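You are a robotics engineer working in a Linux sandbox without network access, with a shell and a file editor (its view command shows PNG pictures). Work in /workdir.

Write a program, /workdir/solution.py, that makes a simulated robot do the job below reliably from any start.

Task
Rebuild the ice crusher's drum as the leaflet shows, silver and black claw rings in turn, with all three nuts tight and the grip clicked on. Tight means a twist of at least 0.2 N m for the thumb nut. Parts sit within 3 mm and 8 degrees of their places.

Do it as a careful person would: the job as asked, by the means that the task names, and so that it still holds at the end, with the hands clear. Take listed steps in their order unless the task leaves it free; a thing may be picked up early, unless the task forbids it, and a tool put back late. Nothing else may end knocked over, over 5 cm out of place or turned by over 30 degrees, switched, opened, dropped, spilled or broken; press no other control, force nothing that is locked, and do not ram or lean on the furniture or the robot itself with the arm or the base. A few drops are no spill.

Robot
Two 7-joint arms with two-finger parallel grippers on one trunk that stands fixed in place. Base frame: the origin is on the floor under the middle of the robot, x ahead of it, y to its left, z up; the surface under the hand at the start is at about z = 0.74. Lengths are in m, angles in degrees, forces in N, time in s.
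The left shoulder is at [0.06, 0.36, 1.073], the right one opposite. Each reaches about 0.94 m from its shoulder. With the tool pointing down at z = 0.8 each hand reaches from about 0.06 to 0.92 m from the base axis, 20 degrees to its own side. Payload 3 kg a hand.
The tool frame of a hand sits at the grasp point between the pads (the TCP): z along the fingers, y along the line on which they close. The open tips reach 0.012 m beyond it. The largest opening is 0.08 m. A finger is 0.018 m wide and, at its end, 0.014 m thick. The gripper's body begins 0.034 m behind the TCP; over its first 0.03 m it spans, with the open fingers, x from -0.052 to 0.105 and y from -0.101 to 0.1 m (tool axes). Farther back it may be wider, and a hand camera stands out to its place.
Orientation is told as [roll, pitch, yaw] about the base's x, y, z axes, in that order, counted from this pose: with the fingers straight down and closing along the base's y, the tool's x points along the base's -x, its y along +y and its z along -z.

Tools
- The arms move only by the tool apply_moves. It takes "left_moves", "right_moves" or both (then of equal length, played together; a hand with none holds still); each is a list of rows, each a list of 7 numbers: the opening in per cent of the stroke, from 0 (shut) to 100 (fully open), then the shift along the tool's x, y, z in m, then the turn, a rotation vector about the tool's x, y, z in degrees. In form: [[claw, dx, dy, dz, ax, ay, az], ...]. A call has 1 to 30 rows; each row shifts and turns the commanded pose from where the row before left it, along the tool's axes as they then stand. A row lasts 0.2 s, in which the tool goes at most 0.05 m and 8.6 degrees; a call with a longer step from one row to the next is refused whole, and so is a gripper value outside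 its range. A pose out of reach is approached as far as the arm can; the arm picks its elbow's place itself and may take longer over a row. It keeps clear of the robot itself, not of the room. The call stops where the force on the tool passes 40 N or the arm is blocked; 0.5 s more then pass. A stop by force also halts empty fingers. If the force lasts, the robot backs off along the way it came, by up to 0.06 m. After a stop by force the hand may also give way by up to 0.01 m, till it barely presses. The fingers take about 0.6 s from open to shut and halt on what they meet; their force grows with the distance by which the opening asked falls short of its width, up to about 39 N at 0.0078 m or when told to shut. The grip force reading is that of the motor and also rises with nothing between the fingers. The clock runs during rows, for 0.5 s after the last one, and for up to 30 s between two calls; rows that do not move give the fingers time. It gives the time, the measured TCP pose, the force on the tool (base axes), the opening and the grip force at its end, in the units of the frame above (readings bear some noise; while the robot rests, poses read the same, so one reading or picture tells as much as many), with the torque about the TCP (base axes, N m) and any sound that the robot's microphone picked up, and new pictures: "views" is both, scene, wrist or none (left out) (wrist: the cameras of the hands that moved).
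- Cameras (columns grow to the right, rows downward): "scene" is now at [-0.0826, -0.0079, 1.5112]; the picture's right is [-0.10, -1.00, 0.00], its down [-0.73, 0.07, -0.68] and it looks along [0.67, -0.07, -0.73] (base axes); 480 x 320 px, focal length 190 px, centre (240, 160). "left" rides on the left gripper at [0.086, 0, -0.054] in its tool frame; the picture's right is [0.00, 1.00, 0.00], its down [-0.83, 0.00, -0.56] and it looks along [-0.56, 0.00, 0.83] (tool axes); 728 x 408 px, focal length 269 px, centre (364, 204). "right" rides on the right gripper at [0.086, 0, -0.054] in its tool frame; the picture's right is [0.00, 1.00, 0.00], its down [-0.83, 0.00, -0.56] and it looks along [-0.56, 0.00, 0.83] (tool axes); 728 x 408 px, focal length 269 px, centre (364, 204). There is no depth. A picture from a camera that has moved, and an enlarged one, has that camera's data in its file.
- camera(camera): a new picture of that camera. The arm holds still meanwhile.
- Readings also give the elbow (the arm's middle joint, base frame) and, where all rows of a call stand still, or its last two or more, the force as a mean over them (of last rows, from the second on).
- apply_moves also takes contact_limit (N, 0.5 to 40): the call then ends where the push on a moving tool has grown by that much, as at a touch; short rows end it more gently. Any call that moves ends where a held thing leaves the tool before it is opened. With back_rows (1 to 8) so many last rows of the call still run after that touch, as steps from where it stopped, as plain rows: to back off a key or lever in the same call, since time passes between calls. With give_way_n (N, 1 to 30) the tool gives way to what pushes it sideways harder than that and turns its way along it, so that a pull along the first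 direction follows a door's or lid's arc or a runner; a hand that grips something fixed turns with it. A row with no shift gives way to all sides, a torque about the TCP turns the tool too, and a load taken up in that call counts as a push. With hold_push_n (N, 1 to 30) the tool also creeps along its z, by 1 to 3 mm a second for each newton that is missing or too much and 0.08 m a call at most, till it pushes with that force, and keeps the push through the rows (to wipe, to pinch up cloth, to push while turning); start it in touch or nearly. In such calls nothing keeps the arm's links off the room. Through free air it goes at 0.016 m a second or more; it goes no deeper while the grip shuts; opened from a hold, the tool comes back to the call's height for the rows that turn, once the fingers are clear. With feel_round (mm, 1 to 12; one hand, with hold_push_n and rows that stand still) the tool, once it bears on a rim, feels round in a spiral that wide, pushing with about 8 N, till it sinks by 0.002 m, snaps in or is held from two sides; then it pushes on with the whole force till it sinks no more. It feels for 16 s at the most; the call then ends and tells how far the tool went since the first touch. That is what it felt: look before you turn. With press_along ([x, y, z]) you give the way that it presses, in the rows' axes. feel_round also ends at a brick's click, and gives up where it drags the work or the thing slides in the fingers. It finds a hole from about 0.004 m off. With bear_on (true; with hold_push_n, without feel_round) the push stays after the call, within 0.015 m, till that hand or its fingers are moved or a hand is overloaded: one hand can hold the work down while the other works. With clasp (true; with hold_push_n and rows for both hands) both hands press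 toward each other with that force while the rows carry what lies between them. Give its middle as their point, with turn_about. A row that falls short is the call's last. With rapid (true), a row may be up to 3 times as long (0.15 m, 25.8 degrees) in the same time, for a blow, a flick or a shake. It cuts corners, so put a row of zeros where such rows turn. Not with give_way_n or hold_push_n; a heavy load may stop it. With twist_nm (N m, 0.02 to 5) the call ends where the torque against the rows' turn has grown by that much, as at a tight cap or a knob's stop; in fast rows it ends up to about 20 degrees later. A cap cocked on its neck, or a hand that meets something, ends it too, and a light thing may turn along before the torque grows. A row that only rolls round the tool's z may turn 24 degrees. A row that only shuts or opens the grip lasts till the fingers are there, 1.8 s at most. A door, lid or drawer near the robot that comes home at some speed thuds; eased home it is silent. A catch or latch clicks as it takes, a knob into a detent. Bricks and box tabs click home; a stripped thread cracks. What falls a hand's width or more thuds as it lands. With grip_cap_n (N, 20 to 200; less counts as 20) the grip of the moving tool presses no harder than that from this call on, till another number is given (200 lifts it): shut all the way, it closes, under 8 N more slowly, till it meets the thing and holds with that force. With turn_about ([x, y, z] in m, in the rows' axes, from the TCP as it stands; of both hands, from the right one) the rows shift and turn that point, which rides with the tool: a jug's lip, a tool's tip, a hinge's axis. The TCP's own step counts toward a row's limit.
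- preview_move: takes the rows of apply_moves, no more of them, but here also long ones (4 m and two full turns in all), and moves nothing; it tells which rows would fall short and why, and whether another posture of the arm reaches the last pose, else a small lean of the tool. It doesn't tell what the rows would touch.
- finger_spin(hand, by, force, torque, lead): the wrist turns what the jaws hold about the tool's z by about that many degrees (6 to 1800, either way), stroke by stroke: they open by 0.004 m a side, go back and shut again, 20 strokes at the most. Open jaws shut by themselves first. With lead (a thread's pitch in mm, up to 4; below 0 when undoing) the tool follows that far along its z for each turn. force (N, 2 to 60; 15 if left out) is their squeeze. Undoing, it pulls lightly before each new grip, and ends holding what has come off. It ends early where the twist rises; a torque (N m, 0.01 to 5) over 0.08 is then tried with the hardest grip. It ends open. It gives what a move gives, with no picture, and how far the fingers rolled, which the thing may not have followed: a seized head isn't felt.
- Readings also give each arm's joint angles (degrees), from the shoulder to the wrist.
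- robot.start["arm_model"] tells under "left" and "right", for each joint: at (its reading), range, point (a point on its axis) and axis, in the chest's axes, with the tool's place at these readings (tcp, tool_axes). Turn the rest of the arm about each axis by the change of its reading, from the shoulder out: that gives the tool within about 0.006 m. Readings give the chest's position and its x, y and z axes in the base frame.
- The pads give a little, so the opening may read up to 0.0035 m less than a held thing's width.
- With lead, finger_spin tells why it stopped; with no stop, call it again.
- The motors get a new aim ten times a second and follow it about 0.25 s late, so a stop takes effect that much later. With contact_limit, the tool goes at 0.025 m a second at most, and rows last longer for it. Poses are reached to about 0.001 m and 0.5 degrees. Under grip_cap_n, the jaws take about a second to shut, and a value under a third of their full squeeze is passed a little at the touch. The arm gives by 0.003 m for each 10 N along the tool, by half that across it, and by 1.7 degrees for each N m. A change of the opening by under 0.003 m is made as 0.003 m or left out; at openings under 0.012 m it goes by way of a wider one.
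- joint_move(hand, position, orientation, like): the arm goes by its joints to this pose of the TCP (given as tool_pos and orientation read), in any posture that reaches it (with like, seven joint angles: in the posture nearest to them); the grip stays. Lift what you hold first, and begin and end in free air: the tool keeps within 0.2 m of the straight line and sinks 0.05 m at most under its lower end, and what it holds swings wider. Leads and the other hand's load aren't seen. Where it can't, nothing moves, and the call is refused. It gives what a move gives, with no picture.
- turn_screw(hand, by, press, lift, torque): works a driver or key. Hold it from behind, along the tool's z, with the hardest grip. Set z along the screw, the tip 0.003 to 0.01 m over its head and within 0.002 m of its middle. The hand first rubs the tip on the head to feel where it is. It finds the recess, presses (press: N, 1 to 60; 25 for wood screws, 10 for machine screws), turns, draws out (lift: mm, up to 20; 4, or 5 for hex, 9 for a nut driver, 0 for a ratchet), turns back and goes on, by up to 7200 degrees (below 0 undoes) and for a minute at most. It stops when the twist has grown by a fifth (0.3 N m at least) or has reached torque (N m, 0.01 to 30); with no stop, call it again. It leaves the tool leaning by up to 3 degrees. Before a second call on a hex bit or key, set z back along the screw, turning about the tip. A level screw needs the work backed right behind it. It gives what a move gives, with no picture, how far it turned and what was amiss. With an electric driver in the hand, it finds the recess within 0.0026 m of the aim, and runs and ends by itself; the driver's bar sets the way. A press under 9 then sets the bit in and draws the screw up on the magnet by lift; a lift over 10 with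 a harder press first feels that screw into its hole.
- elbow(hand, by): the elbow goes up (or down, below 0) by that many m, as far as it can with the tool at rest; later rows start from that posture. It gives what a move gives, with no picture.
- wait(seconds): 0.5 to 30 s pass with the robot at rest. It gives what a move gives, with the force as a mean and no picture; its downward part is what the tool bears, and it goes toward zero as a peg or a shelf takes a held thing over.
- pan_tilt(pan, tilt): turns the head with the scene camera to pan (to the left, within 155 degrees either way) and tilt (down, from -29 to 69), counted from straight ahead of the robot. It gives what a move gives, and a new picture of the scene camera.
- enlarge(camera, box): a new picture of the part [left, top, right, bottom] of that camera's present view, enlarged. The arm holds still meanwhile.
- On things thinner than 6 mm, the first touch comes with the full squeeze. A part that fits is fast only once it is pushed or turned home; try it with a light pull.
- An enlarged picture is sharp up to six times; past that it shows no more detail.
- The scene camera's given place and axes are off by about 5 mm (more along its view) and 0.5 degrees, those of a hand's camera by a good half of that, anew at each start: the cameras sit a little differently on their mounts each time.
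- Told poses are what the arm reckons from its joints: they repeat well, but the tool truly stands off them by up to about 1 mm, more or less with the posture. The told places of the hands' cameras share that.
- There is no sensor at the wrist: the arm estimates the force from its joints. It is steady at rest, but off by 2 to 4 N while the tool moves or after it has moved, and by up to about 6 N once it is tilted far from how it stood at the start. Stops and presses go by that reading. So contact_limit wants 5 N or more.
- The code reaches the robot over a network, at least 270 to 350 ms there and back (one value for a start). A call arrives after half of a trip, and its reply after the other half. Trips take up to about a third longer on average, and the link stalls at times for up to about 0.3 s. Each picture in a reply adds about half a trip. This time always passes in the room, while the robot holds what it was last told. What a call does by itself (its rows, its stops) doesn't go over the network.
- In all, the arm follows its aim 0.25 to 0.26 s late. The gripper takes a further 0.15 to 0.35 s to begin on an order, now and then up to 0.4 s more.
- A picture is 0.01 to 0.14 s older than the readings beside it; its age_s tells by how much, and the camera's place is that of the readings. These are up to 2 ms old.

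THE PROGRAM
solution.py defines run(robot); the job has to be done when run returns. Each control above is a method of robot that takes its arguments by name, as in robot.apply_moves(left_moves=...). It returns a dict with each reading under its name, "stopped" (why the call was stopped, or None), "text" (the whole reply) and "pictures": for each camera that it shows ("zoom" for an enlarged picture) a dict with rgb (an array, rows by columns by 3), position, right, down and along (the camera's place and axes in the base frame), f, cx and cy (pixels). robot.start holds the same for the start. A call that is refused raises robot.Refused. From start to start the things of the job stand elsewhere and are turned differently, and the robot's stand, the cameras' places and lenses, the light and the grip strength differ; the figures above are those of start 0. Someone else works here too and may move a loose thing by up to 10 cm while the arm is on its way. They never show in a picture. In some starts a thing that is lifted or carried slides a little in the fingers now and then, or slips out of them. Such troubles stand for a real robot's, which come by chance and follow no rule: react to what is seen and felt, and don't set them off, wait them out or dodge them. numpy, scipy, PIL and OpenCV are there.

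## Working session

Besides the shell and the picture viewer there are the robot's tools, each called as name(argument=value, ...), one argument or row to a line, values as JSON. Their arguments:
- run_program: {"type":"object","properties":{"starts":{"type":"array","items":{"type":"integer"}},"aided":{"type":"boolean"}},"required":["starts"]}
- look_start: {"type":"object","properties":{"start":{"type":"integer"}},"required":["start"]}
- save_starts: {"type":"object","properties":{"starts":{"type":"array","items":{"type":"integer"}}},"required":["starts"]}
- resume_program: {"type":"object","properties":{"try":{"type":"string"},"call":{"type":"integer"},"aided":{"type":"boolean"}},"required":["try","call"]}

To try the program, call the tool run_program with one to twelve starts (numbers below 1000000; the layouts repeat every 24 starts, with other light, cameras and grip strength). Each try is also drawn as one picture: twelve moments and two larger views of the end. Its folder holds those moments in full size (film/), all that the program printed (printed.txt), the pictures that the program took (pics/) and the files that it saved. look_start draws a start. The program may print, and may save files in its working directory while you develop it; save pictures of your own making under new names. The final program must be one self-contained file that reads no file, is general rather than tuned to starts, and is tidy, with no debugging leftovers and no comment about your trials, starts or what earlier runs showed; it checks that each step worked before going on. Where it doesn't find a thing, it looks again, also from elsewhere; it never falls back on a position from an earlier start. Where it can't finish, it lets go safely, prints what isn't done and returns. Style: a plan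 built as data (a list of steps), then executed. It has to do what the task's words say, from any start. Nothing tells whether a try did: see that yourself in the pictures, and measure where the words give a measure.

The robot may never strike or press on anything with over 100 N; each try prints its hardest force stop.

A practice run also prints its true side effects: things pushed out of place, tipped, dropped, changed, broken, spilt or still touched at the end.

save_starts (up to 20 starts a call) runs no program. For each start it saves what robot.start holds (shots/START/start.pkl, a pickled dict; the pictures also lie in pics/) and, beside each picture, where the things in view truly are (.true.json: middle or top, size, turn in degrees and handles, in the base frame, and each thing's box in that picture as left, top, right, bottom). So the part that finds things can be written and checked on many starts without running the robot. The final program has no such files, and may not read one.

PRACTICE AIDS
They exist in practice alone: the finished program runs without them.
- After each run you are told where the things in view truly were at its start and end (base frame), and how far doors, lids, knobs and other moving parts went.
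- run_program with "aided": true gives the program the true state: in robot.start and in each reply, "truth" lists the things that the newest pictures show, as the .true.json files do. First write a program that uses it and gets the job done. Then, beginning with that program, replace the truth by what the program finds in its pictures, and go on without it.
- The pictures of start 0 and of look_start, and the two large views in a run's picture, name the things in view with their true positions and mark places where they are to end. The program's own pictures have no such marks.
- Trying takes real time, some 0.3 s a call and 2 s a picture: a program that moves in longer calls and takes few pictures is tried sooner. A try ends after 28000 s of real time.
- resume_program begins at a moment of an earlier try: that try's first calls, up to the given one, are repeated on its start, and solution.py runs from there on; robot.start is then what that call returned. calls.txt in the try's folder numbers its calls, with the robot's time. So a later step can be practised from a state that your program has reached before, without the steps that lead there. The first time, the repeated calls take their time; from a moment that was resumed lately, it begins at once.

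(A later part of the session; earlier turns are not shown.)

```bash
cd /workdir && cat src/e_find.py src/f_grasp.py
```

```text
# ---------------------------------------------------------------- finding parts

TABLE, MAT, NEST = 0.740, 0.012, 0.011
CELL, LEVEL, BINS = 1.25 * MM, 4 * MM, 8
LEVEL_POSE, UPSIDE_DOWN, ON_SIDE = np.eye(4), turn("x", 180), turn("x", 90)


def tilts(degrees, directions):
    return [turn("z", a) @ turn("x", d) @ turn("z", -a) for d in degrees for a in directions]


class Kind:
    """A sort of part.

    period is its symmetry about its own axis, lies lists the ways it may rest with the likelier ones first,
    twins are turns that a picture may confuse with the true pose, and tint bounds its colour against the mat's,
    as log2 of red to green, blue to green, and green.
    """

    def __init__(self, name, shape, period, sure, tint, lies, twins=()):
        self.name, self.shape, self.period, self.sure, self.lies = name, shape, period, sure, lies
        self.tint, self.twins = np.array(tint).T, [LEVEL_POSE, *twins]
        self.stencils = {}

    def stencil(self, stage):
        """For each lie: its pose, edge points seen from above with their directions, inner points and spins."""
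        if stage not in self.stencils:
            self.stencils[stage] = [self._stencil(lie) for lie in self.lies[stage]]
        return self.stencils[stage]

    def _stencil(self, lie):
        shape = self.shape
        T = shift(*-put(lie, shape.middle)) @ lie
        T = shift(z=-put(T, shape.points)[:, 2].min()) @ T
        index = shape.outline(put(inv(T), (0.01, 0.013, 10.0)))
        points, tangents = put(T, shape.points[index]), shape.tangents[index] @ T[:3, :3].T
        keep = (np.abs(tangents[:, 2]) < 0.8) & (points[:, 2] < 45 * MM)
        points, directions = points[keep], np.arctan2(tangents[keep, 1], tangents[keep, 0])
        reach = np.linalg.norm(points[:, :2], axis=1).max()
        chosen = scattered(np.c_[points / reach, np.cos(2 * directions), np.sin(2 * directions)], 48)
        inner = put(T, shape.bulk)
        inner = inner[inner[:, 2] < 25 * MM]
        period = self.period if abs(lie[2, 2]) > 0.999 else 360
        spins = np.linspace(0, period, int(np.ceil(np.radians(period) * reach / (2.6 * MM))), endpoint=False)
        return T, points[chosen], directions[chosen], inner[np.linspace(0, len(inner) - 1, 14).astype(int)[1:-1]], spins


ROUND, EIGHT_WAYS = 1e-3, range(0, 360, 45)
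METAL, TEAL = [(-0.1, 0.6), (-0.6, 0.2), (-1.3, 2)], [(-1.2, -0.1), (-0.4, 0.1), (-3, -0.2)]
SILVER, BLACK = ring_shape(30), ring_shape(0)
STAND = Kind("base", BASE, 360, 1.0, TEAL, [[LEVEL_POSE], [], []],
             [about(BASE.middle, turn("z", a)) for a in (-6, -3, 3, 6, 174, 177, 180, 183, 186)])
PLATE = Kind("top plate", plate_shape(), 360, 1.1, TEAL, [[LEVEL_POSE], tilts([14], EIGHT_WAYS), []])
CRANK = Kind("crank", crank_shape(), 360, 1.05, METAL,
             [[LEVEL_POSE], tilts([9], (90, 270)) + tilts([18], EIGHT_WAYS), tilts([90], (0, 180))])
COMB = Kind("comb", comb_shape(), 360, 1.2, METAL, [[LEVEL_POSE], tilts([18], EIGHT_WAYS), [UPSIDE_DOWN, turn("y", 90)]],
            [turn("z", 180), about((0, 0, 0.007), UPSIDE_DOWN)])
RING = Kind("ring", BLACK, 60, 0.85, [(-0.3, 0.9), (-0.9, 0.5), (-6, 2)],
            [[LEVEL_POSE], tilts([18], (0, 30)), [UPSIDE_DOWN] + tilts([158], (0, 30))])
NUT = Kind("nut", nut_shape(), ROUND, 1.4, [(0.8, 5), (-1, 0.5), (-4, 1)], [[LEVEL_POSE], tilts([25, 45, 65], [0]), [ON_SIDE]])
BUSH = Kind("bush", bush_shape(), ROUND, 1.35, [(0, 1.3), (-3, -0.15), (-2.5, 2)],
            [[LEVEL_POSE, UPSIDE_DOWN], tilts([25, 45, 135, 155], [0]), tilts([70, 90], [0])],
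            [about((0, 0, 0.002), UPSIDE_DOWN)])
GRIP = Kind("grip", grip_shape(), ROUND, 1.05, [(-0.4, 0.7), (-0.7, 0.4), (-7, -0.6)],
            [[ON_SIDE], tilts([68, 112], [0]), [LEVEL_POSE, UPSIDE_DOWN]], [about((0, 0, 0.02), UPSIDE_DOWN)])


class Sheet:
    """A view's edge directions and colours, laid out on level planes above the table."""

    def __init__(self, view):
        self.view, self.rim = view, int(0.1 / CELL)
        axes = [view.eye[0] + np.arange(-0.16, 0.30, CELL), view.eye[1] + np.arange(-0.28, 0.28, CELL)]
        self.spots = np.stack(np.meshgrid(*axes, indexing="ij"), -1)
        self.planes, self.tints = {}, {}

    def pixels(self, level):
        height = np.full((*self.spots.shape[:2], 1), TABLE + MAT / 2 + level * LEVEL)
        return self.view.project(np.concatenate([self.spots, height], -1))

    def edges(self, level):
        if level not in self.planes:
            pixels = self.pixels(level)
            field = edge_field(sample(self.view.smooth(0.7), pixels), 0.7) * self.view.within(pixels)[..., None]
            self.planes[level] = [np.pad((100 * field @ np.float32([np.cos(a), -np.sin(a)])).astype(np.int16), self.rim)
                                  for a in np.arange(BINS) * 2 * np.pi / BINS]
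        return self.planes[level]

    def tinted(self, kind):
        if kind not in self.tints:
            colours = sample(self.view.colours, self.pixels(2))
            fits = ((colours > kind.tint[0]) & (colours < kind.tint[1])).all(2)
            self.tints[kind] = np.pad(200 * (fits.astype(np.int16) - 1), self.rim)
        return self.tints[kind]

    def matches(self, kind, stage, most):
        """The best places, as (score, pose), for this kind in the lies of one stage."""
        rows, columns = self.spots.shape[:2]
        best, which, poses = np.zeros((rows, columns), np.int16), np.zeros((rows, columns), np.int16), []
        for lie, points, directions, inner, spins in kind.stencil(stage):
            planes = [self.edges(level) for level in np.rint(points[:, 2] / LEVEL).astype(int)]
            for spin in spins:
                spun = turn("z", spin)
                cells = np.rint(put(spun, np.vstack([points, inner]))[:, :2] / CELL).astype(int) + self.rim
                bins = np.rint((directions + np.radians(spin)) / np.pi * BINS).astype(int) % BINS
                layers = [plane[k] for plane, k in zip(planes, bins)] + [self.tinted(kind)] * len(inner)
                total = np.zeros_like(best)
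                for layer, (i, j) in zip(layers, cells):
                    total += layer[i:i + rows, j:j + columns]
                which[total > best] = len(poses)
                np.maximum(best, total, out=best)
                poses.append(spun @ lie)
        found = []
        while len(found) < most and best.max() > 700:
            i, j = np.unravel_index(best.argmax(), best.shape)
            found.append((best[i, j] / 4800, shift(*self.spots[i, j], TABLE + MAT / 2) @ poses[which[i, j]]))
            cv2.circle(best, (int(j), int(i)), int(12 * MM / CELL), 0, -1)
        return found


class Part:
    """A part as it was seen."""

    def __init__(self, kind, T, shape=None, merit=0.0):
        self.kind, self.pose, self.shape, self.merit, self.darkest = kind, T, shape or kind.shape, merit, 0.0

    @property
    def middle(self):
        return put(self.pose, self.shape.middle)

    def shade(self, view):
        """How bright a ring's claws are against the mat."""
        claws = ngon(0.021, 6, 27 + 30 * (self.shape is SILVER)) @ np.eye(2, 3) + 0.004 * UP
        return np.median(sample(view.colours, view.project(put(self.pose, claws)))[:, 2])

    def dye(self, black):
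        """Make this a black or a silver ring: their claws stand differently to the bore."""
        shape = BLACK if black else SILVER
        if shape is not self.shape:
            self.pose, self.shape = self.pose @ turn("z", 30), shape

    def points(self):
        return put(self.pose, np.vstack([self.shape.bulk, self.shape.points[::5]]))

    @property
    def foot(self):
        points = put(self.pose, self.shape.points)
        return points[points[:, 2].argmin()]

    def settle(self):
        """Stand the part on the table or on the mat. A round one is spun till its x axis is level."""
        foot = self.foot[2]
        if foot < TABLE + MAT + 8 * MM:
            self.pose = shift(z=TABLE + MAT * (foot > TABLE + MAT / 2) - foot) @ self.pose
        if self.kind.period == ROUND:
            across = np.cross(UP, self.pose[:3, 2])
            self.pose = self.pose @ turn("z", heading((across if across @ across > 0.02 else (1, 0, 0)) @ self.pose[:3, :3]))

    def overlaps(self, other):
        if np.linalg.norm(self.middle - other.middle) > self.shape.radius + other.shape.radius:
            return False
        distances = cKDTree(other.points()[:, :2]).query(self.points()[:, :2])[0]
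        return (distances < (NEST if other.kind is STAND else 2 * MM)).mean() > (0.7 if other.kind is STAND else 0.3)


def clear_views(views, point):
    """The views that show the point, the nearest first."""
    showing = [view for view in views if view.within(view.project(point), 15) and not view.blocked(point[None])[0]]
    return sorted(showing, key=lambda view: np.linalg.norm(view.eye - point))


def levelled(T, pivot, may_lie=True):
    """T turned about the pivot till its axis is upright or, if it may and that is nearer, level."""
    axis = T[:3, 2]
    aim = unit(axis * (1, 1, 0) if may_lie and abs(axis[2]) < 0.7 else np.copysign(UP, axis[2]))
    return about(pivot, pose(Rotation.align_vectors([aim], [axis])[0].as_matrix())) @ T


def best_lie(shape, starts, views, ranges, reaches, may_tilt=True):
    """The best fit from any of the starts. A tilted pose has to fit clearly better than a level one."""
    def fitted(T, tilt):
        start = aligned(shape, T, views, ranges, step=reaches[0] / 2.5)
        return Fit(shape, start, views, spread(5, tilt, 6, ranges[2] + 0.4), reaches, most=200)

    free = max((fitted(T, 7 if may_tilt else 0.4) for T in starts), key=lambda fit: fit.score)
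    level = levelled(free.pose, put(free.pose, shape.middle))
    if apart(level, free.pose)[1] > 16:
        return free
    return max(fitted(level, 0.4), free, key=lambda fit: fit.score - 0.05 * (fit is free))


def confirmed(kind, T, likeness, views):
    """The part that a match stands for, with its pose fitted to the nearest views; None if they don't bear it out."""
    shape, showing = kind.shape, clear_views(views, put(T, kind.shape.middle))
    if len(showing) < 2:
        return None
    views = [showing[0], *showing[1:5][-2:]]
    fit = best_lie(shape, [T @ twin for twin in kind.twins], views, (6, 6, 8), (3, 2, 1.2), kind is not STAND)
    part = Part(kind, fit.pose, merit=fit.score + likeness)
    if fit.score < 0.45 or not TABLE - 6 * MM < part.foot[2] < TABLE + MAT + 7 * MM:
        return None
    if kind is RING:
        part.darkest = min(part.shade(view) for view in showing[:8])
    if kind is not STAND:
        part.settle()
    return part


def find_parts(views, wanted, known=()):
    """Up to the wanted number of each kind, apart from the known parts. Odd lies are tried only where needed."""
    candidates, found = [], []
    for stage, penalty in enumerate((0.0, 0.05, 0.25)):
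        matches = {kind: [] for kind, count in wanted.items()
                   if sum(part.kind is kind and part.merit > 0 for part in found) < count}
        for sheet in map(Sheet, views[1::2]):
            for kind in matches:
                matches[kind] += sheet.matches(kind, stage, wanted[kind] + 2)
        for kind in matches:
            sure = [part for part in found if part.merit > 0]
            tries = 3 * wanted[kind] + 3
            for likeness, T in sorted(matches[kind], key=lambda match: -match[0]):
                if tries and not any(Part(kind, T).overlaps(other) for other in [*sure, *known]):
                    part, tries = confirmed(kind, T, likeness - kind.sure - penalty, views), tries - 1
                    candidates += [part] if part else []
                    sure += [part] if part and part.merit > 0 else []
            found = []
            for part in sorted(candidates, key=lambda p: -p.merit):
                room = sum(other.kind is part.kind for other in found) < wanted[part.kind]
                if room and not any(part.overlaps(other) for other in [*found, *known]):
                    found.append(part)
    return found


def on_blue(view, pixels):
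    return (np.abs(sample(view.colours, pixels)) < (0.13, 0.13, 0.9)).all(-1)


def find_mat(views):
    """Points that cover the top of the mat."""
    spots = np.stack(np.meshgrid(np.arange(0.2, 1.1, 2 * MM), np.arange(-0.7, 0.7, 2 * MM), [TABLE + MAT]), -1)[:, :, 0]
    blue, seen = np.zeros(spots.shape[:2]), np.zeros(spots.shape[:2])
    for view in views:
        pixels = view.project(spots)
        near = view.within(pixels) & (np.linalg.norm(spots - view.eye, axis=2) < 0.46)
        blue += near & on_blue(view, pixels)
        seen += near
    mask = cv2.morphologyEx((blue > 0.5 * seen).astype(np.uint8), cv2.MORPH_OPEN, np.ones((7, 7), np.uint8))
    outlines = cv2.findContours(mask, cv2.RETR_EXTERNAL, cv2.CHAIN_APPROX_SIMPLE)[0]
    if outlines:
        mask[:] = 0
        cv2.fillPoly(mask, [np.rint(cv2.boxPoints(cv2.minAreaRect(max(outlines, key=cv2.contourArea)))).astype(np.int32)], 1)
    return spots[mask > 0]


def stereo(first, second, parts):
    """Points of whatever stands up from the table in two neighbouring views, less the parts and the fingers."""
    if put(inv(first.camera), second.eye)[0] < 0:
        first, second = second, first
    lens = np.array([[first.f, 0, first.centre[0]], [0, first.f, first.centre[1]], [0, 0, 1]])
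    between, size = inv(second.camera) @ first.camera, tuple(int(n) for n in first.size)
    *frames, depths = cv2.stereoRectify(lens, None, lens, None, size, between[:3, :3].copy(), between[:3, 3:].copy())[:5]
    maps = [cv2.initUndistortRectifyMap(lens, None, frames[k], frames[k + 2], size, cv2.CV_32FC1) for k in (0, 1)]
    pair = [cv2.copyMakeBorder(cv2.remap(cv2.GaussianBlur(view.rgb, (0, 0), 0.7), *grid, cv2.INTER_LINEAR),
                               0, 0, 144, 0, cv2.BORDER_CONSTANT) for view, grid in zip((first, second), maps)]
    matcher = cv2.StereoSGBM_create(16, 128, 5, P1=600, P2=3600, disp12MaxDiff=1, uniquenessRatio=15,
                                    speckleWindowSize=50, speckleRange=1, mode=cv2.STEREO_SGBM_MODE_HH)
    disparity = matcher.compute(*pair)[:, 144:].astype(np.float32) / 16
    points = put(first.camera, cv2.reprojectImageTo3D(disparity, depths)[disparity >= 16] @ frames[0])
    points = points[(points[:, 2] > TABLE + MAT + 5 * MM) & (np.linalg.norm(points - first.eye, axis=1) < 0.48)]
    for view in (first, second):
        known = np.zeros(first.size[::-1], np.uint8)
        for things, width in ((view.blocks, 25), ([(part.shape, part.pose) for part in parts], 13)):
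            pixels = view.project(np.vstack([put(T, np.vstack([shape.bulk, shape.points])) for shape, T in things]))
            marks = np.zeros_like(known)
            marks[tuple(pixels[view.within(pixels, 0)].astype(int).T[::-1])] = 1
            known |= cv2.dilate(marks, np.ones((width, width), np.uint8))
        points = points[view.within(view.project(points))]
        column, row = view.project(points).astype(int).T
        points = points[known[row, column] == 0]
    return points


def find_clutter(pairs, parts, mat, cell=5 * MM):
    """Points on everything else that stands on the table. Those on the smooth mat and those afloat are false."""
    seen = [np.unique(np.floor(stereo(*pair, parts) / cell), axis=0, return_counts=True) for pair in pairs]
    clouds = [(cells[counts >= 3] + 0.5) * cell for cells, counts in seen]
    points = np.unique(np.vstack(clouds), axis=0)
    witnesses = sum(cKDTree(cloud).query(points)[0] < 2.5 * cell for cloud in clouds if len(cloud))
    neighbours = cKDTree(points).query_ball_point(points, 4 * cell, return_length=True)
    see_through = sum(view.within(view.project(points)) & on_blue(view, view.project(points)) for view, _ in pairs)
    off_mat = cKDTree(mat[:, :2]).query(points[:, :2])[0] > cell
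    points = points[off_mat & (see_through < 2) & ((witnesses >= 2) & (neighbours >= 6) | (neighbours >= 30))]
    tree = cKDTree(points)
    count, thing = connected_components(tree.sparse_distance_matrix(tree, 3 * cell))
    foot, size = np.full(count, np.inf), np.bincount(thing, minlength=count)
    np.minimum.at(foot, thing, points[:, 2] - TABLE)
    return points[((foot < 0.04) | (foot < 0.13) & (size >= 25))[thing]]


# ---------------------------------------------------------------- grasps

class Grasp(NamedTuple):
    tool: np.ndarray    # in the part's frame
    width: float
    lean: float         # between the tool's axis and the part's
    cost: float
    skews: tuple        # by how much the hand may come in turned; the part swings into line as the fingers shut


def pinches(centre, width, spins, cost=0.0, backs=(3, 5, 7, 8, 9.5), skews=(), frame=LEVEL_POSE):
    """Grasps on two opposite faces: spun about the frame's axis, leaned about the closing line, and drawn back (mm)."""
    tools = [(shift(*np.array(centre) * MM) @ frame @ upright((0, 0, 0), spin) @ turn("y", lean) @ shift(z=-back * MM), back)
             for spin in spins for lean in range(-165, 181, 15) for back in backs]
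    return [Grasp(tool, width * MM, round(angle(tool[:3, 2], -UP)), cost + 0.03 * back, (0, *skews)) for tool, back in tools]


def ring_grasps(phase):
    """By the hub's flats or corners, or across the tips of two claws."""
    return (pinches((0, 0, 11.5), 26, range(30, 360, 60), 0, (7, 8)) + pinches((0, 0, 11.5), 26, range(0, 360, 60), 0.6, (7, 8))
            + pinches((0, 0, 2.5), 68, range(phase + 14, phase + 374, 60), 3.0, (6, 10)))


ALL_ROUND, ALONG_X, ALONG_Y = range(0, 360, 15), (90, 270), (0, 180)
SLIGHT, WIDE = (-15, 15), (-15, 15, -30, 30, -42, 42)
GRASPS = {
    SILVER: ring_grasps(30),
    BLACK: ring_grasps(0),
    COMB.shape: [grasp for x, y, width, spins, cost, skews in (
        (0, -22, 16, ALONG_X, 0.0, SLIGHT), (0, 27, 16, ALONG_X, 0.3, SLIGHT), (0, -28, 16, ALONG_X, 0.5, WIDE[:4]),
        (0, 33, 16, ALONG_X, 1.5, WIDE[:4]), (0, -34, 16, ALONG_X, 1.5, WIDE[:4]),
        (0, 0, 76, ALONG_Y, 2.0, ()), (-5, 0, 76, ALONG_Y, 2.5, ()), (5, 0, 76, ALONG_Y, 2.5, ()))
        for grasp in pinches((x, y, 7), width, spins, cost, (3, 5, 7, 8, 9.5, 12), skews)],
    PLATE.shape: (pinches((22, 0, 5), 40, ALONG_Y, skews=SLIGHT) + pinches((0, 0, 5), 40, ALONG_Y, 0.5, skews=SLIGHT)
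                  + pinches((47, 30, 5), 18, ALONG_X, 1.0, skews=SLIGHT) + pinches((47, -30, 5), 18, ALONG_X, 1.0, skews=SLIGHT)),
    BUSH.shape: pinches((0, 0, 6.5), 28, ALL_ROUND, backs=(5, 7.5, 9.5)),
    NUT.shape: (pinches((0, 0, 6), 26.7, ALL_ROUND, backs=(5, 8, 9.5))
                + pinches((0, 0, 6), 12, ALONG_Y, 1.0, (5, 9.5), SLIGHT, ON_SIDE)),
    CRANK.shape: (pinches((0, 0, 9), 24, ALONG_Y, 0, (5, 8)) + pinches((0, 0, 9), 24, (30, 150, 210, 330), 0.5, (5, 8))
                  + pinches((0, 0, 9), 24, (45, 135, 225, 315), 1.0, (5, 8, 12))
                  + pinches((-24, 0, 4.5), 15.3, ALONG_Y, 2.0, skews=WIDE[:4])
                  + pinches((-50, 0, 4.5), 16.2, ALONG_Y, 3.0, skews=WIDE[:4])),
    GRIP.shape: (pinches((0, 0, 12), 22, ALL_ROUND, 0.0, (3.3, 5)) + pinches((0, 0, 29), 22, ALL_ROUND, 0.1, (3.3, 5, 7.5))
                 + pinches((0, 0, 20), 22, ALL_ROUND, 0.3, (3.3, 7.5), WIDE)
                 + pinches((0, 0, 6), 22, ALL_ROUND, 1.0, (3.3, 7.5), WIDE) + pinches((0, 0, 33), 22, ALL_ROUND, 1.0, (7.5,), WIDE)
                 + pinches((0, 0, 20), 40, ALONG_Y, 1.0, (3.3, 7.5, 11), WIDE[:4], ON_SIDE)),
}


class Choice(NamedTuple):
    """A way to take a part, and where it goes from there: home, over to the other hand, or aside. Or a way to push it."""
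    part: Part
    hand: Hand
    grasp: Grasp
    skew: float
    play: float
    onward: str
    push: np.ndarray = None

    @property
    def tool(self):
        tool = self.part.pose @ self.grasp.tool
        return about(put(tool, (0, 0, 6 * MM)), turn("z", self.skew)) @ tool if self.skew else tool

    @property
    def opening(self):
        skew = np.radians(abs(self.skew))
        return min(STROKE, (self.grasp.width + 0.018 * np.sin(skew)) / np.cos(skew) + self.play)


def crowding(tool, opening, hazards, most=np.inf):
    """The cost of bringing the open hand to this pose. A hazard is points, and for margins (mm) the cost per mm inside."""
    cost = 0.0
    for points, margins in hazards:
        room = clearance(tool, opening, points, 0.06) / MM if cost < most else np.inf
        cost += sum(weight * max(0.0, margin - room) for margin, weight in margins.items())
    return cost


def cheapest(options, *surcharges, most=1000.0):
    """Options (cost, thing) in the order of their cost plus surcharges, which are worked out only where needed."""
    heap = [(cost, number, 0) for number, (cost, _) in enumerate(options)]
    heapq.heapify(heap)
    while heap and heap[0][0] < most:
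        cost, number, paid = heapq.heappop(heap)
        if paid == len(surcharges):
            yield cost, options[number][1]
        else:
            heapq.heappush(heap, (cost + surcharges[paid](options[number][1]), number, paid + 1))
```

```bash
cd /workdir && sed -n 1,345p src/g_job.py
```

```text
# ---------------------------------------------------------------- the plan

class Step(NamedTuple):
    name: str
    kind: Kind
    shape: Shape
    seat: np.ndarray    # where the part ends, in the base's frame
    tip: float          # the top of the post that it goes on
    threaded: float     # the height from which the post guides it home
    finish: str         # slide, press or screw

    @property
    def most_lean(self):
        return 0 if self.finish == "screw" else 30


SHAFT, RODS, PIN = 0.1375, 0.1055, 0.137
CRANK_SEAT = shift(z=0.1075)


def level_steps(level):
    colour, shape = (("silver", SILVER), ("black", BLACK))[level % 2]
    return [Step(f"{colour} ring {level + 1}", RING, shape, shift(z=0.014 * level), SHAFT, 0.102, "slide"),
            Step(f"comb {level + 1}", COMB, COMB.shape, shift(0.047, 0, 0.014 * level), RODS, 0.095, "slide")]


PLAN = [
    *(step for level in range(6) for step in level_steps(level)),
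    Step("top plate", PLATE, PLATE.shape, shift(z=0.084), SHAFT, 0.097, "slide"),
    Step("bush", BUSH, BUSH.shape, shift(z=0.094), SHAFT, 0.101, "press"),
    Step("first rod nut", NUT, NUT.shape, shift(0.047, 0.030, 0.094), RODS, RODS - 0.0035, "screw"),
    Step("second rod nut", NUT, NUT.shape, shift(0.047, -0.030, 0.094), RODS, RODS - 0.0035, "screw"),
    Step("crank", CRANK, CRANK.shape, CRANK_SEAT, SHAFT, 0.112, "slide"),
    Step("thumb nut", NUT, NUT.shape, shift(z=0.1255), SHAFT, SHAFT - 0.0035, "screw"),
    Step("grip", GRIP, GRIP.shape, shift(-0.080, 0, 0.1165), PIN, 0.128, "press"),
]
PITCH, SNUG, TIGHT = 1.25 * MM, 0.32, 0.48
PUSHES = ((15, 0.003), (28, 0.003), (40, 0.003), (40, 0.005))   # the force in N, and the step that sets the speed
TRAVEL, STAND_OFF, HOVER, LONGEST_SLIDE = 0.955, 0.06, SHAFT + 0.035, 0.088
OFF_SEAT = 2.5 * MM
MEETING_PLACE, TURNING_PLACE = (0.54, 0.0, 1.04), (0.52, 0.22, 1.12)
TRIES = 8
WAYS = {"home": 0.0, "over": 4.0, "aside": 3.0}     # what it costs to go on from a grasp in each way
PLAYS = ((0.012, 0.0), (0.007, 0.4), (0.004, 1.5))  # how much wider than the part the fingers open, and at what cost
MOST_CROWDING = 7.0
SHOVES = ngon(0.06, 16) @ np.eye(2, 3)
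LEANS = np.vstack([(0, 0), ngon(20, 8), ngon(40, 8)]) @ np.eye(2, 3)


# ---------------------------------------------------------------- moving about and looking

def raised(T, *others):
    """T lifted till the hand, turned as in any of these poses, passes over the posts."""
    tilt = np.radians(min(90, max(angle(S[:3, 2], -UP) for S in (T, *others))))
    height = TRAVEL + max(0.0, 0.105 * np.sin(tilt) - 0.036 * np.cos(tilt) - 0.012)
    return shift(z=max(0.0, height - T[2, 3])) @ T


def unhindered(stopped):
    if stopped:
        raise Trouble(f"the hand was stopped on its way: {stopped}")


class Bench:
    """Both hands, and what they know of the table."""

    def __init__(self, robot):
        self.hands = [Hand(robot, "left"), Hand(robot, "right")]
        self.base, self.loose, self.done, self.misses, self.surveys = None, [], [], [], 0
        self.mat = self.clutter = np.zeros((0, 3))

    def other(self, hand):
        return self.hands[hand is self.hands[0]]

    def route(self, hand, goal):
        """Up, across and down to the goal, swinging toward the robot if something tall stands in the way."""
        first, last = raised(hand.aim, goal), raised(goal, hand.aim)
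        tall = self.clutter[self.clutter[:, 2] > TRAVEL - 0.05]
        routes = [[first, shift(-pull) @ first, shift(-pull) @ last, last] for pull in (0.0, 0.06, 0.12)]
        room = lambda route: min(0.02, *(clearance(T, STROKE, tall) for T in hand.path(route, 0.04, 15)))
        return [*max(routes, key=room), goal]

    def swing(self, hand, goal):
        """Turn the hand a long way, to point as it does in the goal, high up on its own side."""
        start, end = (pose(T[:3, :3], np.multiply(TURNING_PLACE, (1, hand.sign, 1))) for T in (hand.aim, goal))
        unhindered(hand.sweep(raised(hand.aim), start) or hand.swing(end, hand.posture(goal)[1]))

    def travel(self, hand, goal, opening=None):
        if hand.offering:
            self.swing(hand, goal)
            hand.offering = False
        distance, degrees = apart(hand.aim, goal)
        unhindered(hand.sweep(*([goal] if distance < 0.02 and degrees < 10 else self.route(hand, goal)), opening=opening))

    def park(self, hand):
        if not hand.parked:
            self.travel(hand, hand.rest)

    def go(self, hand, goal, opening=None):
        """Bring a hand to a pose in free air, with the other one out of its way."""
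        self.park(self.other(hand))
        self.travel(hand, goal, opening)

    def calibrate(self):
        for hand in self.hands:
            for x, lean in ((0.45, 20), (0.35, 30), (0.50, 10)):
                self.go(hand, upright((x, 0.22 * hand.sign, 1.0), lean=(0, lean, 0)))
                if hand.calibrate():
                    break
            else:
                raise Trouble(f"the {hand.side} camera does not show its fingers")

    def built(self):
        return [Part(STAND, self.base)] + [Part(step.kind, self.base @ step.seat, step.shape) for step in self.done]

    def nest_points(self):
        top = [(x, y, -0.008 * (abs(x - 0.007) > 0.063 or abs(y) > 0.05))
               for x in np.arange(-0.066, 0.082, 0.004) for y in np.arange(-0.06, 0.061, 0.004)]
        return put(self.base, top)

    def blocks(self, but=None):
        return [(part.shape, part.pose) for part in self.built() if part.kind is not but]

    def survey(self):
        """Look the table over, each time from other places; find the base, the loose parts, the mat and the clutter."""
        back, aside = ((0.0, 0.0), (0.03, -0.05), (0.06, 0.06))[self.surveys % 3]
        self.surveys += 1
        rows = []
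        for hand in self.hands:
            for x, lean, order in ((0.44, 20, -1), (0.64, 15, 1)):
                rows.append([])
                for y in (0.10, 0.17, 0.24, 0.31)[::order]:
                    tool = upright((0, 0, 0), lean=(0, lean, 0))
                    eye = np.array([x - back, (y + aside) * hand.sign, 1.08])
                    self.go(hand, shift(*(eye - (tool @ CAMERA_IN_TOOL)[:3, 3])) @ tool, STROKE)
                    rows[-1].append(hand.look(blocks=self.blocks() if self.done else []))
        views, to_do = [view for row in rows for view in row], PLAN[len(self.done):]
        wanted = {} if self.done else {STAND: 1}
        for kind in (PLATE, CRANK, COMB, RING, NUT, GRIP, BUSH):
            wanted[kind] = sum(step.kind is kind for step in to_do)
        found = find_parts(views, wanted, self.built() if self.done else [])
        rings = sorted((part for part in found if part.kind is RING), key=lambda ring: ring.darkest)
        for rank, ring in enumerate(rings):
            ring.dye(rank < sum(step.shape is BLACK for step in to_do) if len(rings) == wanted[RING] else ring.darkest < -1.6)
        self.loose = [part for part in found if part.kind is not STAND]
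        self.base = next((part.pose for part in found if part.kind is STAND), self.base)
        self.mat = find_mat(views)
        if self.base is None or not len(self.mat):
            raise Trouble("the base is not to be seen")
        self.clutter = find_clutter([pair for row in rows for pair in zip(row, row[1:])], self.loose + self.built(), self.mat)

    def inspect(self, hand, part):
        """Measure a loose part from near by."""
        view = hand.look_at(part.shape, part.pose, 0.012, self.blocks())
        fit = best_lie(part.shape, [part.pose @ twin for twin in part.kind.twins], [view], (9, 9, 0), (2.5, 1.5, 0.7, 0.4))
        if fit.score < 0.4:
            raise Trouble(f"the {part.kind.name} is not where it was seen")
        part.pose = fit.pose
        part.settle()

    def in_hand(self, hand, blocks=()):
        """Measure how the hand's load sits in the fingers."""
        shape, held = hand.load.shape, hand.load.pose
        view = hand.look_at(shape, hand.pose @ held, 0.008, blocks)
        fit = Fit(shape, view.tool @ held, [view], spread(2, 4))
        if fit.score < 0.6:
            starts = [view.tool @ turn("y", a) @ held @ turn("z", b) for a in (0, -10, 10, -20, 20) for b in (0, -10, 10)]
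            fits = [Fit(shape, aligned(shape, T, [view], (6, 6, 6)), [view], spread(3, 6), most=200) for T in starts]
            fit = max(fit, *fits, key=lambda f: f.score)
        if fit.score < 0.3:
            raise Trouble("the part is not to be seen in the hand")
        hand.load.pose = inv(view.tool) @ fit.pose

    def find_base(self, hand, blocks=()):
        """The base as this hand sees it from where it is. One picture tells little of depth, so its height is averaged."""
        low = 0.014 * sum(done.kind is RING for done in self.done) - 0.014
        around = put(self.base, [(x, y, z) for x in (-0.03, 0.07) for y in (-0.045, 0.045) for z in (low, 0.14)])
        view = hand.look(around, [*self.blocks(but=STAND), *blocks])
        fit = Fit(BASE, aligned(BASE, self.base, [view], (4, 4, 0), step=0.5), [view], spread(2, 0.25, 0.7, 1.0), (1.5, 0.7, 0.4))
        if fit.score < 0.35:
            return self.base
        hand.heights.append(fit.pose[2, 3])
        ray = put(fit.pose, (0, 0, RODS)) - view.eye
        base = shift(*ray / ray[2] * (np.mean(hand.heights) - fit.pose[2, 3])) @ fit.pose
        self.base = levelled(base, put(base, (0, 0, RODS)))
        return base

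    def find_seat(self, step, hand, blocks=()):
        """Measure the step's post; returns the pose of the seat on it."""
        base = self.find_base(hand, blocks)
        if step.kind is not GRIP:
            return base @ step.seat
        view = hand.look_at(CRANK.shape, self.base @ CRANK_SEAT, 0.008, [*self.blocks(but=CRANK), *blocks])
        fit = max((Fit(CRANK.shape, self.base @ CRANK_SEAT @ turn("z", a), [view], spread(1, 1, 3), (2, 1, 0.5))
                   for a in range(-14, 15, 2)), key=lambda f: f.score)
        if fit.score < 0.35:
            raise Trouble("the crank's pin is not to be seen")
        return fit.pose @ inv(CRANK_SEAT) @ step.seat

    def on_post(self, step, hand, seat, least):
        """Where the step's part is seen: on its seat with at least this score, or clearly caught above it; else None."""
        shape, corners, span = step.shape, put(seat, step.shape.corners(0.008)), step.tip - step.seat[2, 3] + 0.006

        def best(rises, cants, doubt):
            view = hand.look(np.vstack([corners, corners + rises[-1] * UP]), self.blocks())
            fits = [Fit(shape, shift(z=rise) @ seat @ cant, [view], doubt, (2.5, 1, 0.5), most=200) for rise in rises for cant in cants]
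            return max(((fit.score, fit.pose) for fit in fits if fit.pose[2, 3] > seat[2, 3] - 3.5 * MM), key=lambda f: f[0], default=(0, None))

        score, seated = best(np.array([-2, 0, 2]) * MM, [LEVEL_POSE], spread(0.5, 1, 3, 2))
        if score < 0.6:
            caught_score, caught = best(np.arange(0, span, 0.003), tilts([0], [0]) + tilts([7, 14], (0, 90, 180, 270)), spread(2, 4, 4, 2))
            if caught_score > max(0.55, score + 0.1):
                return caught
        return seated if score > least else None


# ---------------------------------------------------------------- choosing a grasp

class Planner(Bench):
    """Works out how to get at a part."""

    def hazards(self, part):
        """What the hand has to keep off at this part, the two tall sorts first."""
        near = lambda points, reach: points[np.linalg.norm(points[:, :2] - part.middle[:2], axis=1) < reach]
        table = np.stack(np.meshgrid(*[np.arange(-0.16, 0.16, 0.006)] * 2, [0]), -1).reshape(-1, 3) + (*part.middle[:2], TABLE)
        ground = np.vstack([near(table, 0.06), table[::4], near(self.mat, 0.06), near(self.mat[::29], 0.16)])
        others = np.vstack([self.nest_points()] + [p.points()[::3] for p in self.loose if p is not part])
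        built = np.vstack([self.nest_points()] + [p.points()[::7] for p in self.built()])
        clutter = near(self.clutter, 0.2)
        low = clutter[:, 2] < TABLE + 0.04
        return [(near(built, 0.25), {7: 0.3, 2.5: 10.0}), (clutter[~low], {16: 0.15, 6: 0.6, 0: 3.0}),
                (ground, {1.5: 3.0}), (part.points(), {1.5: 1.0}), (near(others, 0.2), {4: 0.4, 0: 1.0}), (clutter[low], {4: 0.2})]

    def seated(self, step, hand, held, near):
        """The tool's pose with the part on its seat, turned as its symmetry allows to suit the arm."""
        tools = [self.base @ step.seat @ turn("z", a) @ inv(held) for a in np.arange(0, 360, max(step.kind.period, 15))]
        return min(tools, key=lambda T: hand.effort(T) + abs(hand.unwound(T) - hand.unwound(near)) / 1000)

    def release_height(self, tool, opening):
        """How far above this pose the hand has to stay to keep off what is built."""
        points = np.vstack([part.points()[::2] for part in self.built()])
        points, low, high = points[points[:, 2] > tool[2, 3] - 0.06], -0.2 * MM, 0.16
        while high - low > 0.2 * MM:
            rise = (low + high) / 2
            free = clearance(shift(z=rise) @ tool, opening, points, 0.1, 2 * MM) > 1.2 * MM
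            low, high = (low, rise) if free else (rise, high)
        return max(high, 0.0)

    def way_home(self, step, hand, grasp, near):
        """The tool's poses over the post and at its lowest, and their cost; none if this grasp can't bring the part there."""
        seat, height = self.seated(step, hand, inv(grasp.tool), near), step.seat[2, 3]
        hover = shift(z=HOVER - height) @ seat
        rise = self.release_height(seat, grasp.width + 0.006) if hand.stretch(hover) < 1 else np.inf
        if rise > (0.5 * MM if step.finish == "screw" else step.threaded - height):
            return [], np.inf
        return [hover, shift(z=rise) @ seat], 3 * (rise > LONGEST_SLIDE) + 2 * hand.strain(seat) ** 6 + 3 * hand.stretch(hover) ** 2

    def partner(self, step, taker, held, width):
        """The cost and the grasp with which the taker gets a part that the other hand holds so, and can bring it home."""
        giver = put(inv(held), hand_points(width + 0.008))
        hazards = [(giver, {2.5: 4.0, 12: 0.1}), (Part(step.kind, LEVEL_POSE, step.shape).points(), {1.5: 1.0})]
        options = [(grasp.cost + grasp.lean / 30, grasp) for grasp in GRASPS[step.shape] if grasp.lean <= step.most_lean]
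        for cost, grasp in cheapest(options, lambda grasp: crowding(grasp.tool, grasp.width + 0.010, hazards), most=6):
            if self.way_home(step, taker, grasp, taker.aim)[0]:
                return cost, grasp
        return np.inf, None

    @staticmethod
    def offered(step, held):
        """A nut goes on either way up, so the side that faces away from the hand counts as its top."""
        return held @ about(NUT.shape.middle, UPSIDE_DOWN) if step.kind is NUT and held[2, 2] < 0 else held

    def awkwardness(self, hand, tool):
        """The cost of reaching across, near the arm's limits, or to a pose that has failed before."""
        strain, stretch = hand.strain(tool), hand.stretch(tool)
        failed = sum(np.less(apart(miss, tool), (0.012, 25)).all() for miss in self.misses)
        return 4 * max(0, -hand.sign * tool[1, 3]) + strain ** 4 + 2 * stretch ** 2 + 4 * failed if strain < 0.95 and stretch < 1 else np.inf

    def options(self, step, part, ways):
        """Every choice for this part, with what it costs in free space."""
        for grasp in GRASPS[step.shape]:
            tilt = angle(part.pose[:3, :3] @ grasp.tool[:3, 2], -UP)
            skews = grasp.skews if tilt < 48 else ()
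            rights = abs(grasp.tool[2, 1]) < 0.1 if step.kind is NUT else grasp.lean <= 60 and step.kind is not GRIP
            direct = "home" if grasp.lean <= step.most_lean else "over"
            onward = {way: ways[way] * (1 if rights or way == direct else 3) + grasp.lean / 30 * (way == "home")
                      for way in (direct, "aside") if way in ways}
            for skew, hand in product(skews, self.hands):
                cost = grasp.cost + tilt / 25 + abs(skew) / 15 + self.awkwardness(hand, Choice(part, hand, grasp, skew, 0, "").tool)
                for way, (play, extra) in product(onward, PLAYS):
                    yield cost + extra + onward[way], Choice(part, hand, grasp, skew, play, way)

    def shoves(self, part):
        """Every choice to push this part toward free space with a finger's end, with what it costs in free space."""
        points, middle, foot = part.points()[::5], part.middle, part.foot[2]
        tall = [cKDTree(things[:, :2]) for things in (self.nest_points(), self.clutter)]
        kerbs = cKDTree(np.vstack([self.nest_points(), self.clutter, self.mat[:len(self.mat) * (foot < TABLE + MAT / 2)]])[:, :2])

        def drawback(push):
            blocked = [(kerbs.query(points[:, :2] + t * push[:2])[0] < 3.5 * MM).mean() for t in np.linspace(0, 1, 7)]
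            return 40 * (max(blocked) - blocked[0]) + 60 * sum(max(0, 0.1 - tree.query((middle + push)[:2])[0]) for tree in tall)

        rises = [rise for rise in (0.003, 0.008, 0.014) if rise < np.ptp(points[:, 2]) - 0.006]
        for cost, push in sorted(((drawback(push), push) for push in SHOVES), key=lambda option: option[0])[:6]:
            way = unit(push)
            behind = ((points - middle) @ way)[np.abs((points - middle) @ np.cross(UP, way)) < 0.014].min() - 0.005
            for spin, lean, side, opening in product(range(0, 360, 30), LEANS, (1, -1), (0.0, STROKE)):
                turned = upright((0, 0, 0), spin, lean)
                end = put(turned, (FINGER_END + (0, opening / 2, 0)) * (1, side, 1))
                at = middle - end.mean(0) + way * (behind - ((end - end.mean(0)) @ way).max())
                for rise, hand in product(rises, self.hands):
                    tool = shift(*at[:2], foot + rise - end[:, 2].min()) @ turned
                    choice = Choice(part, hand, Grasp(inv(part.pose) @ tool, opening, 0, 0, ()), 0, 0, "shove", push)
                    yield cost + 100 * rise + np.linalg.norm(lean) / 25 + self.awkwardness(hand, tool), choice

    def choices(self, step, parts, ways):
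        """The choices whose crowding is bearable, the cheapest first, each with its cost and its path on to the post."""
        hazards, known = {part: self.hazards(part) for part in parts}, {}

        def once(key, work, *arguments):
            if key not in known:
                known[key] = work(*arguments)
            return known[key]

        def squeeze(choice):
            tool, around = choice.tool, hazards[choice.part]
            cost = crowding(tool, choice.opening, around, MOST_CROWDING)
            for rise in (0.0, 0.04, 0.08)[:3 * (cost < MOST_CROWDING)]:
                cost = max(cost, crowding(shift(z=rise) @ tool @ shift(z=-STAND_OFF), max(choice.opening, 0.045), around[:2]))
            return cost if cost < MOST_CROWDING else np.inf

        def surcharge(choice):
            return once((choice.part, id(choice.grasp), choice.skew, choice.play), squeeze, choice)

        def onward(choice):
            if choice.onward == "home":
                return once((choice.hand, id(choice.grasp)), self.way_home, step, choice.hand, choice.grasp, choice.tool)
            if choice.onward == "over":
                held, taker = self.offered(step, inv(choice.grasp.tool)), self.other(choice.hand)
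                return [], once((taker, *held[:3, 2:].round(4).flat), self.partner, step, taker, held, choice.grasp.width)[0] / 2
            if choice.onward == "shove":
                path, around = [shift(*choice.push * t) @ choice.tool for t in (0.33, 0.67, 1)], hazards[choice.part]
                cost = max(crowding(tool, choice.opening, around[:3] + around[4:], MOST_CROWDING) for tool in path)
```

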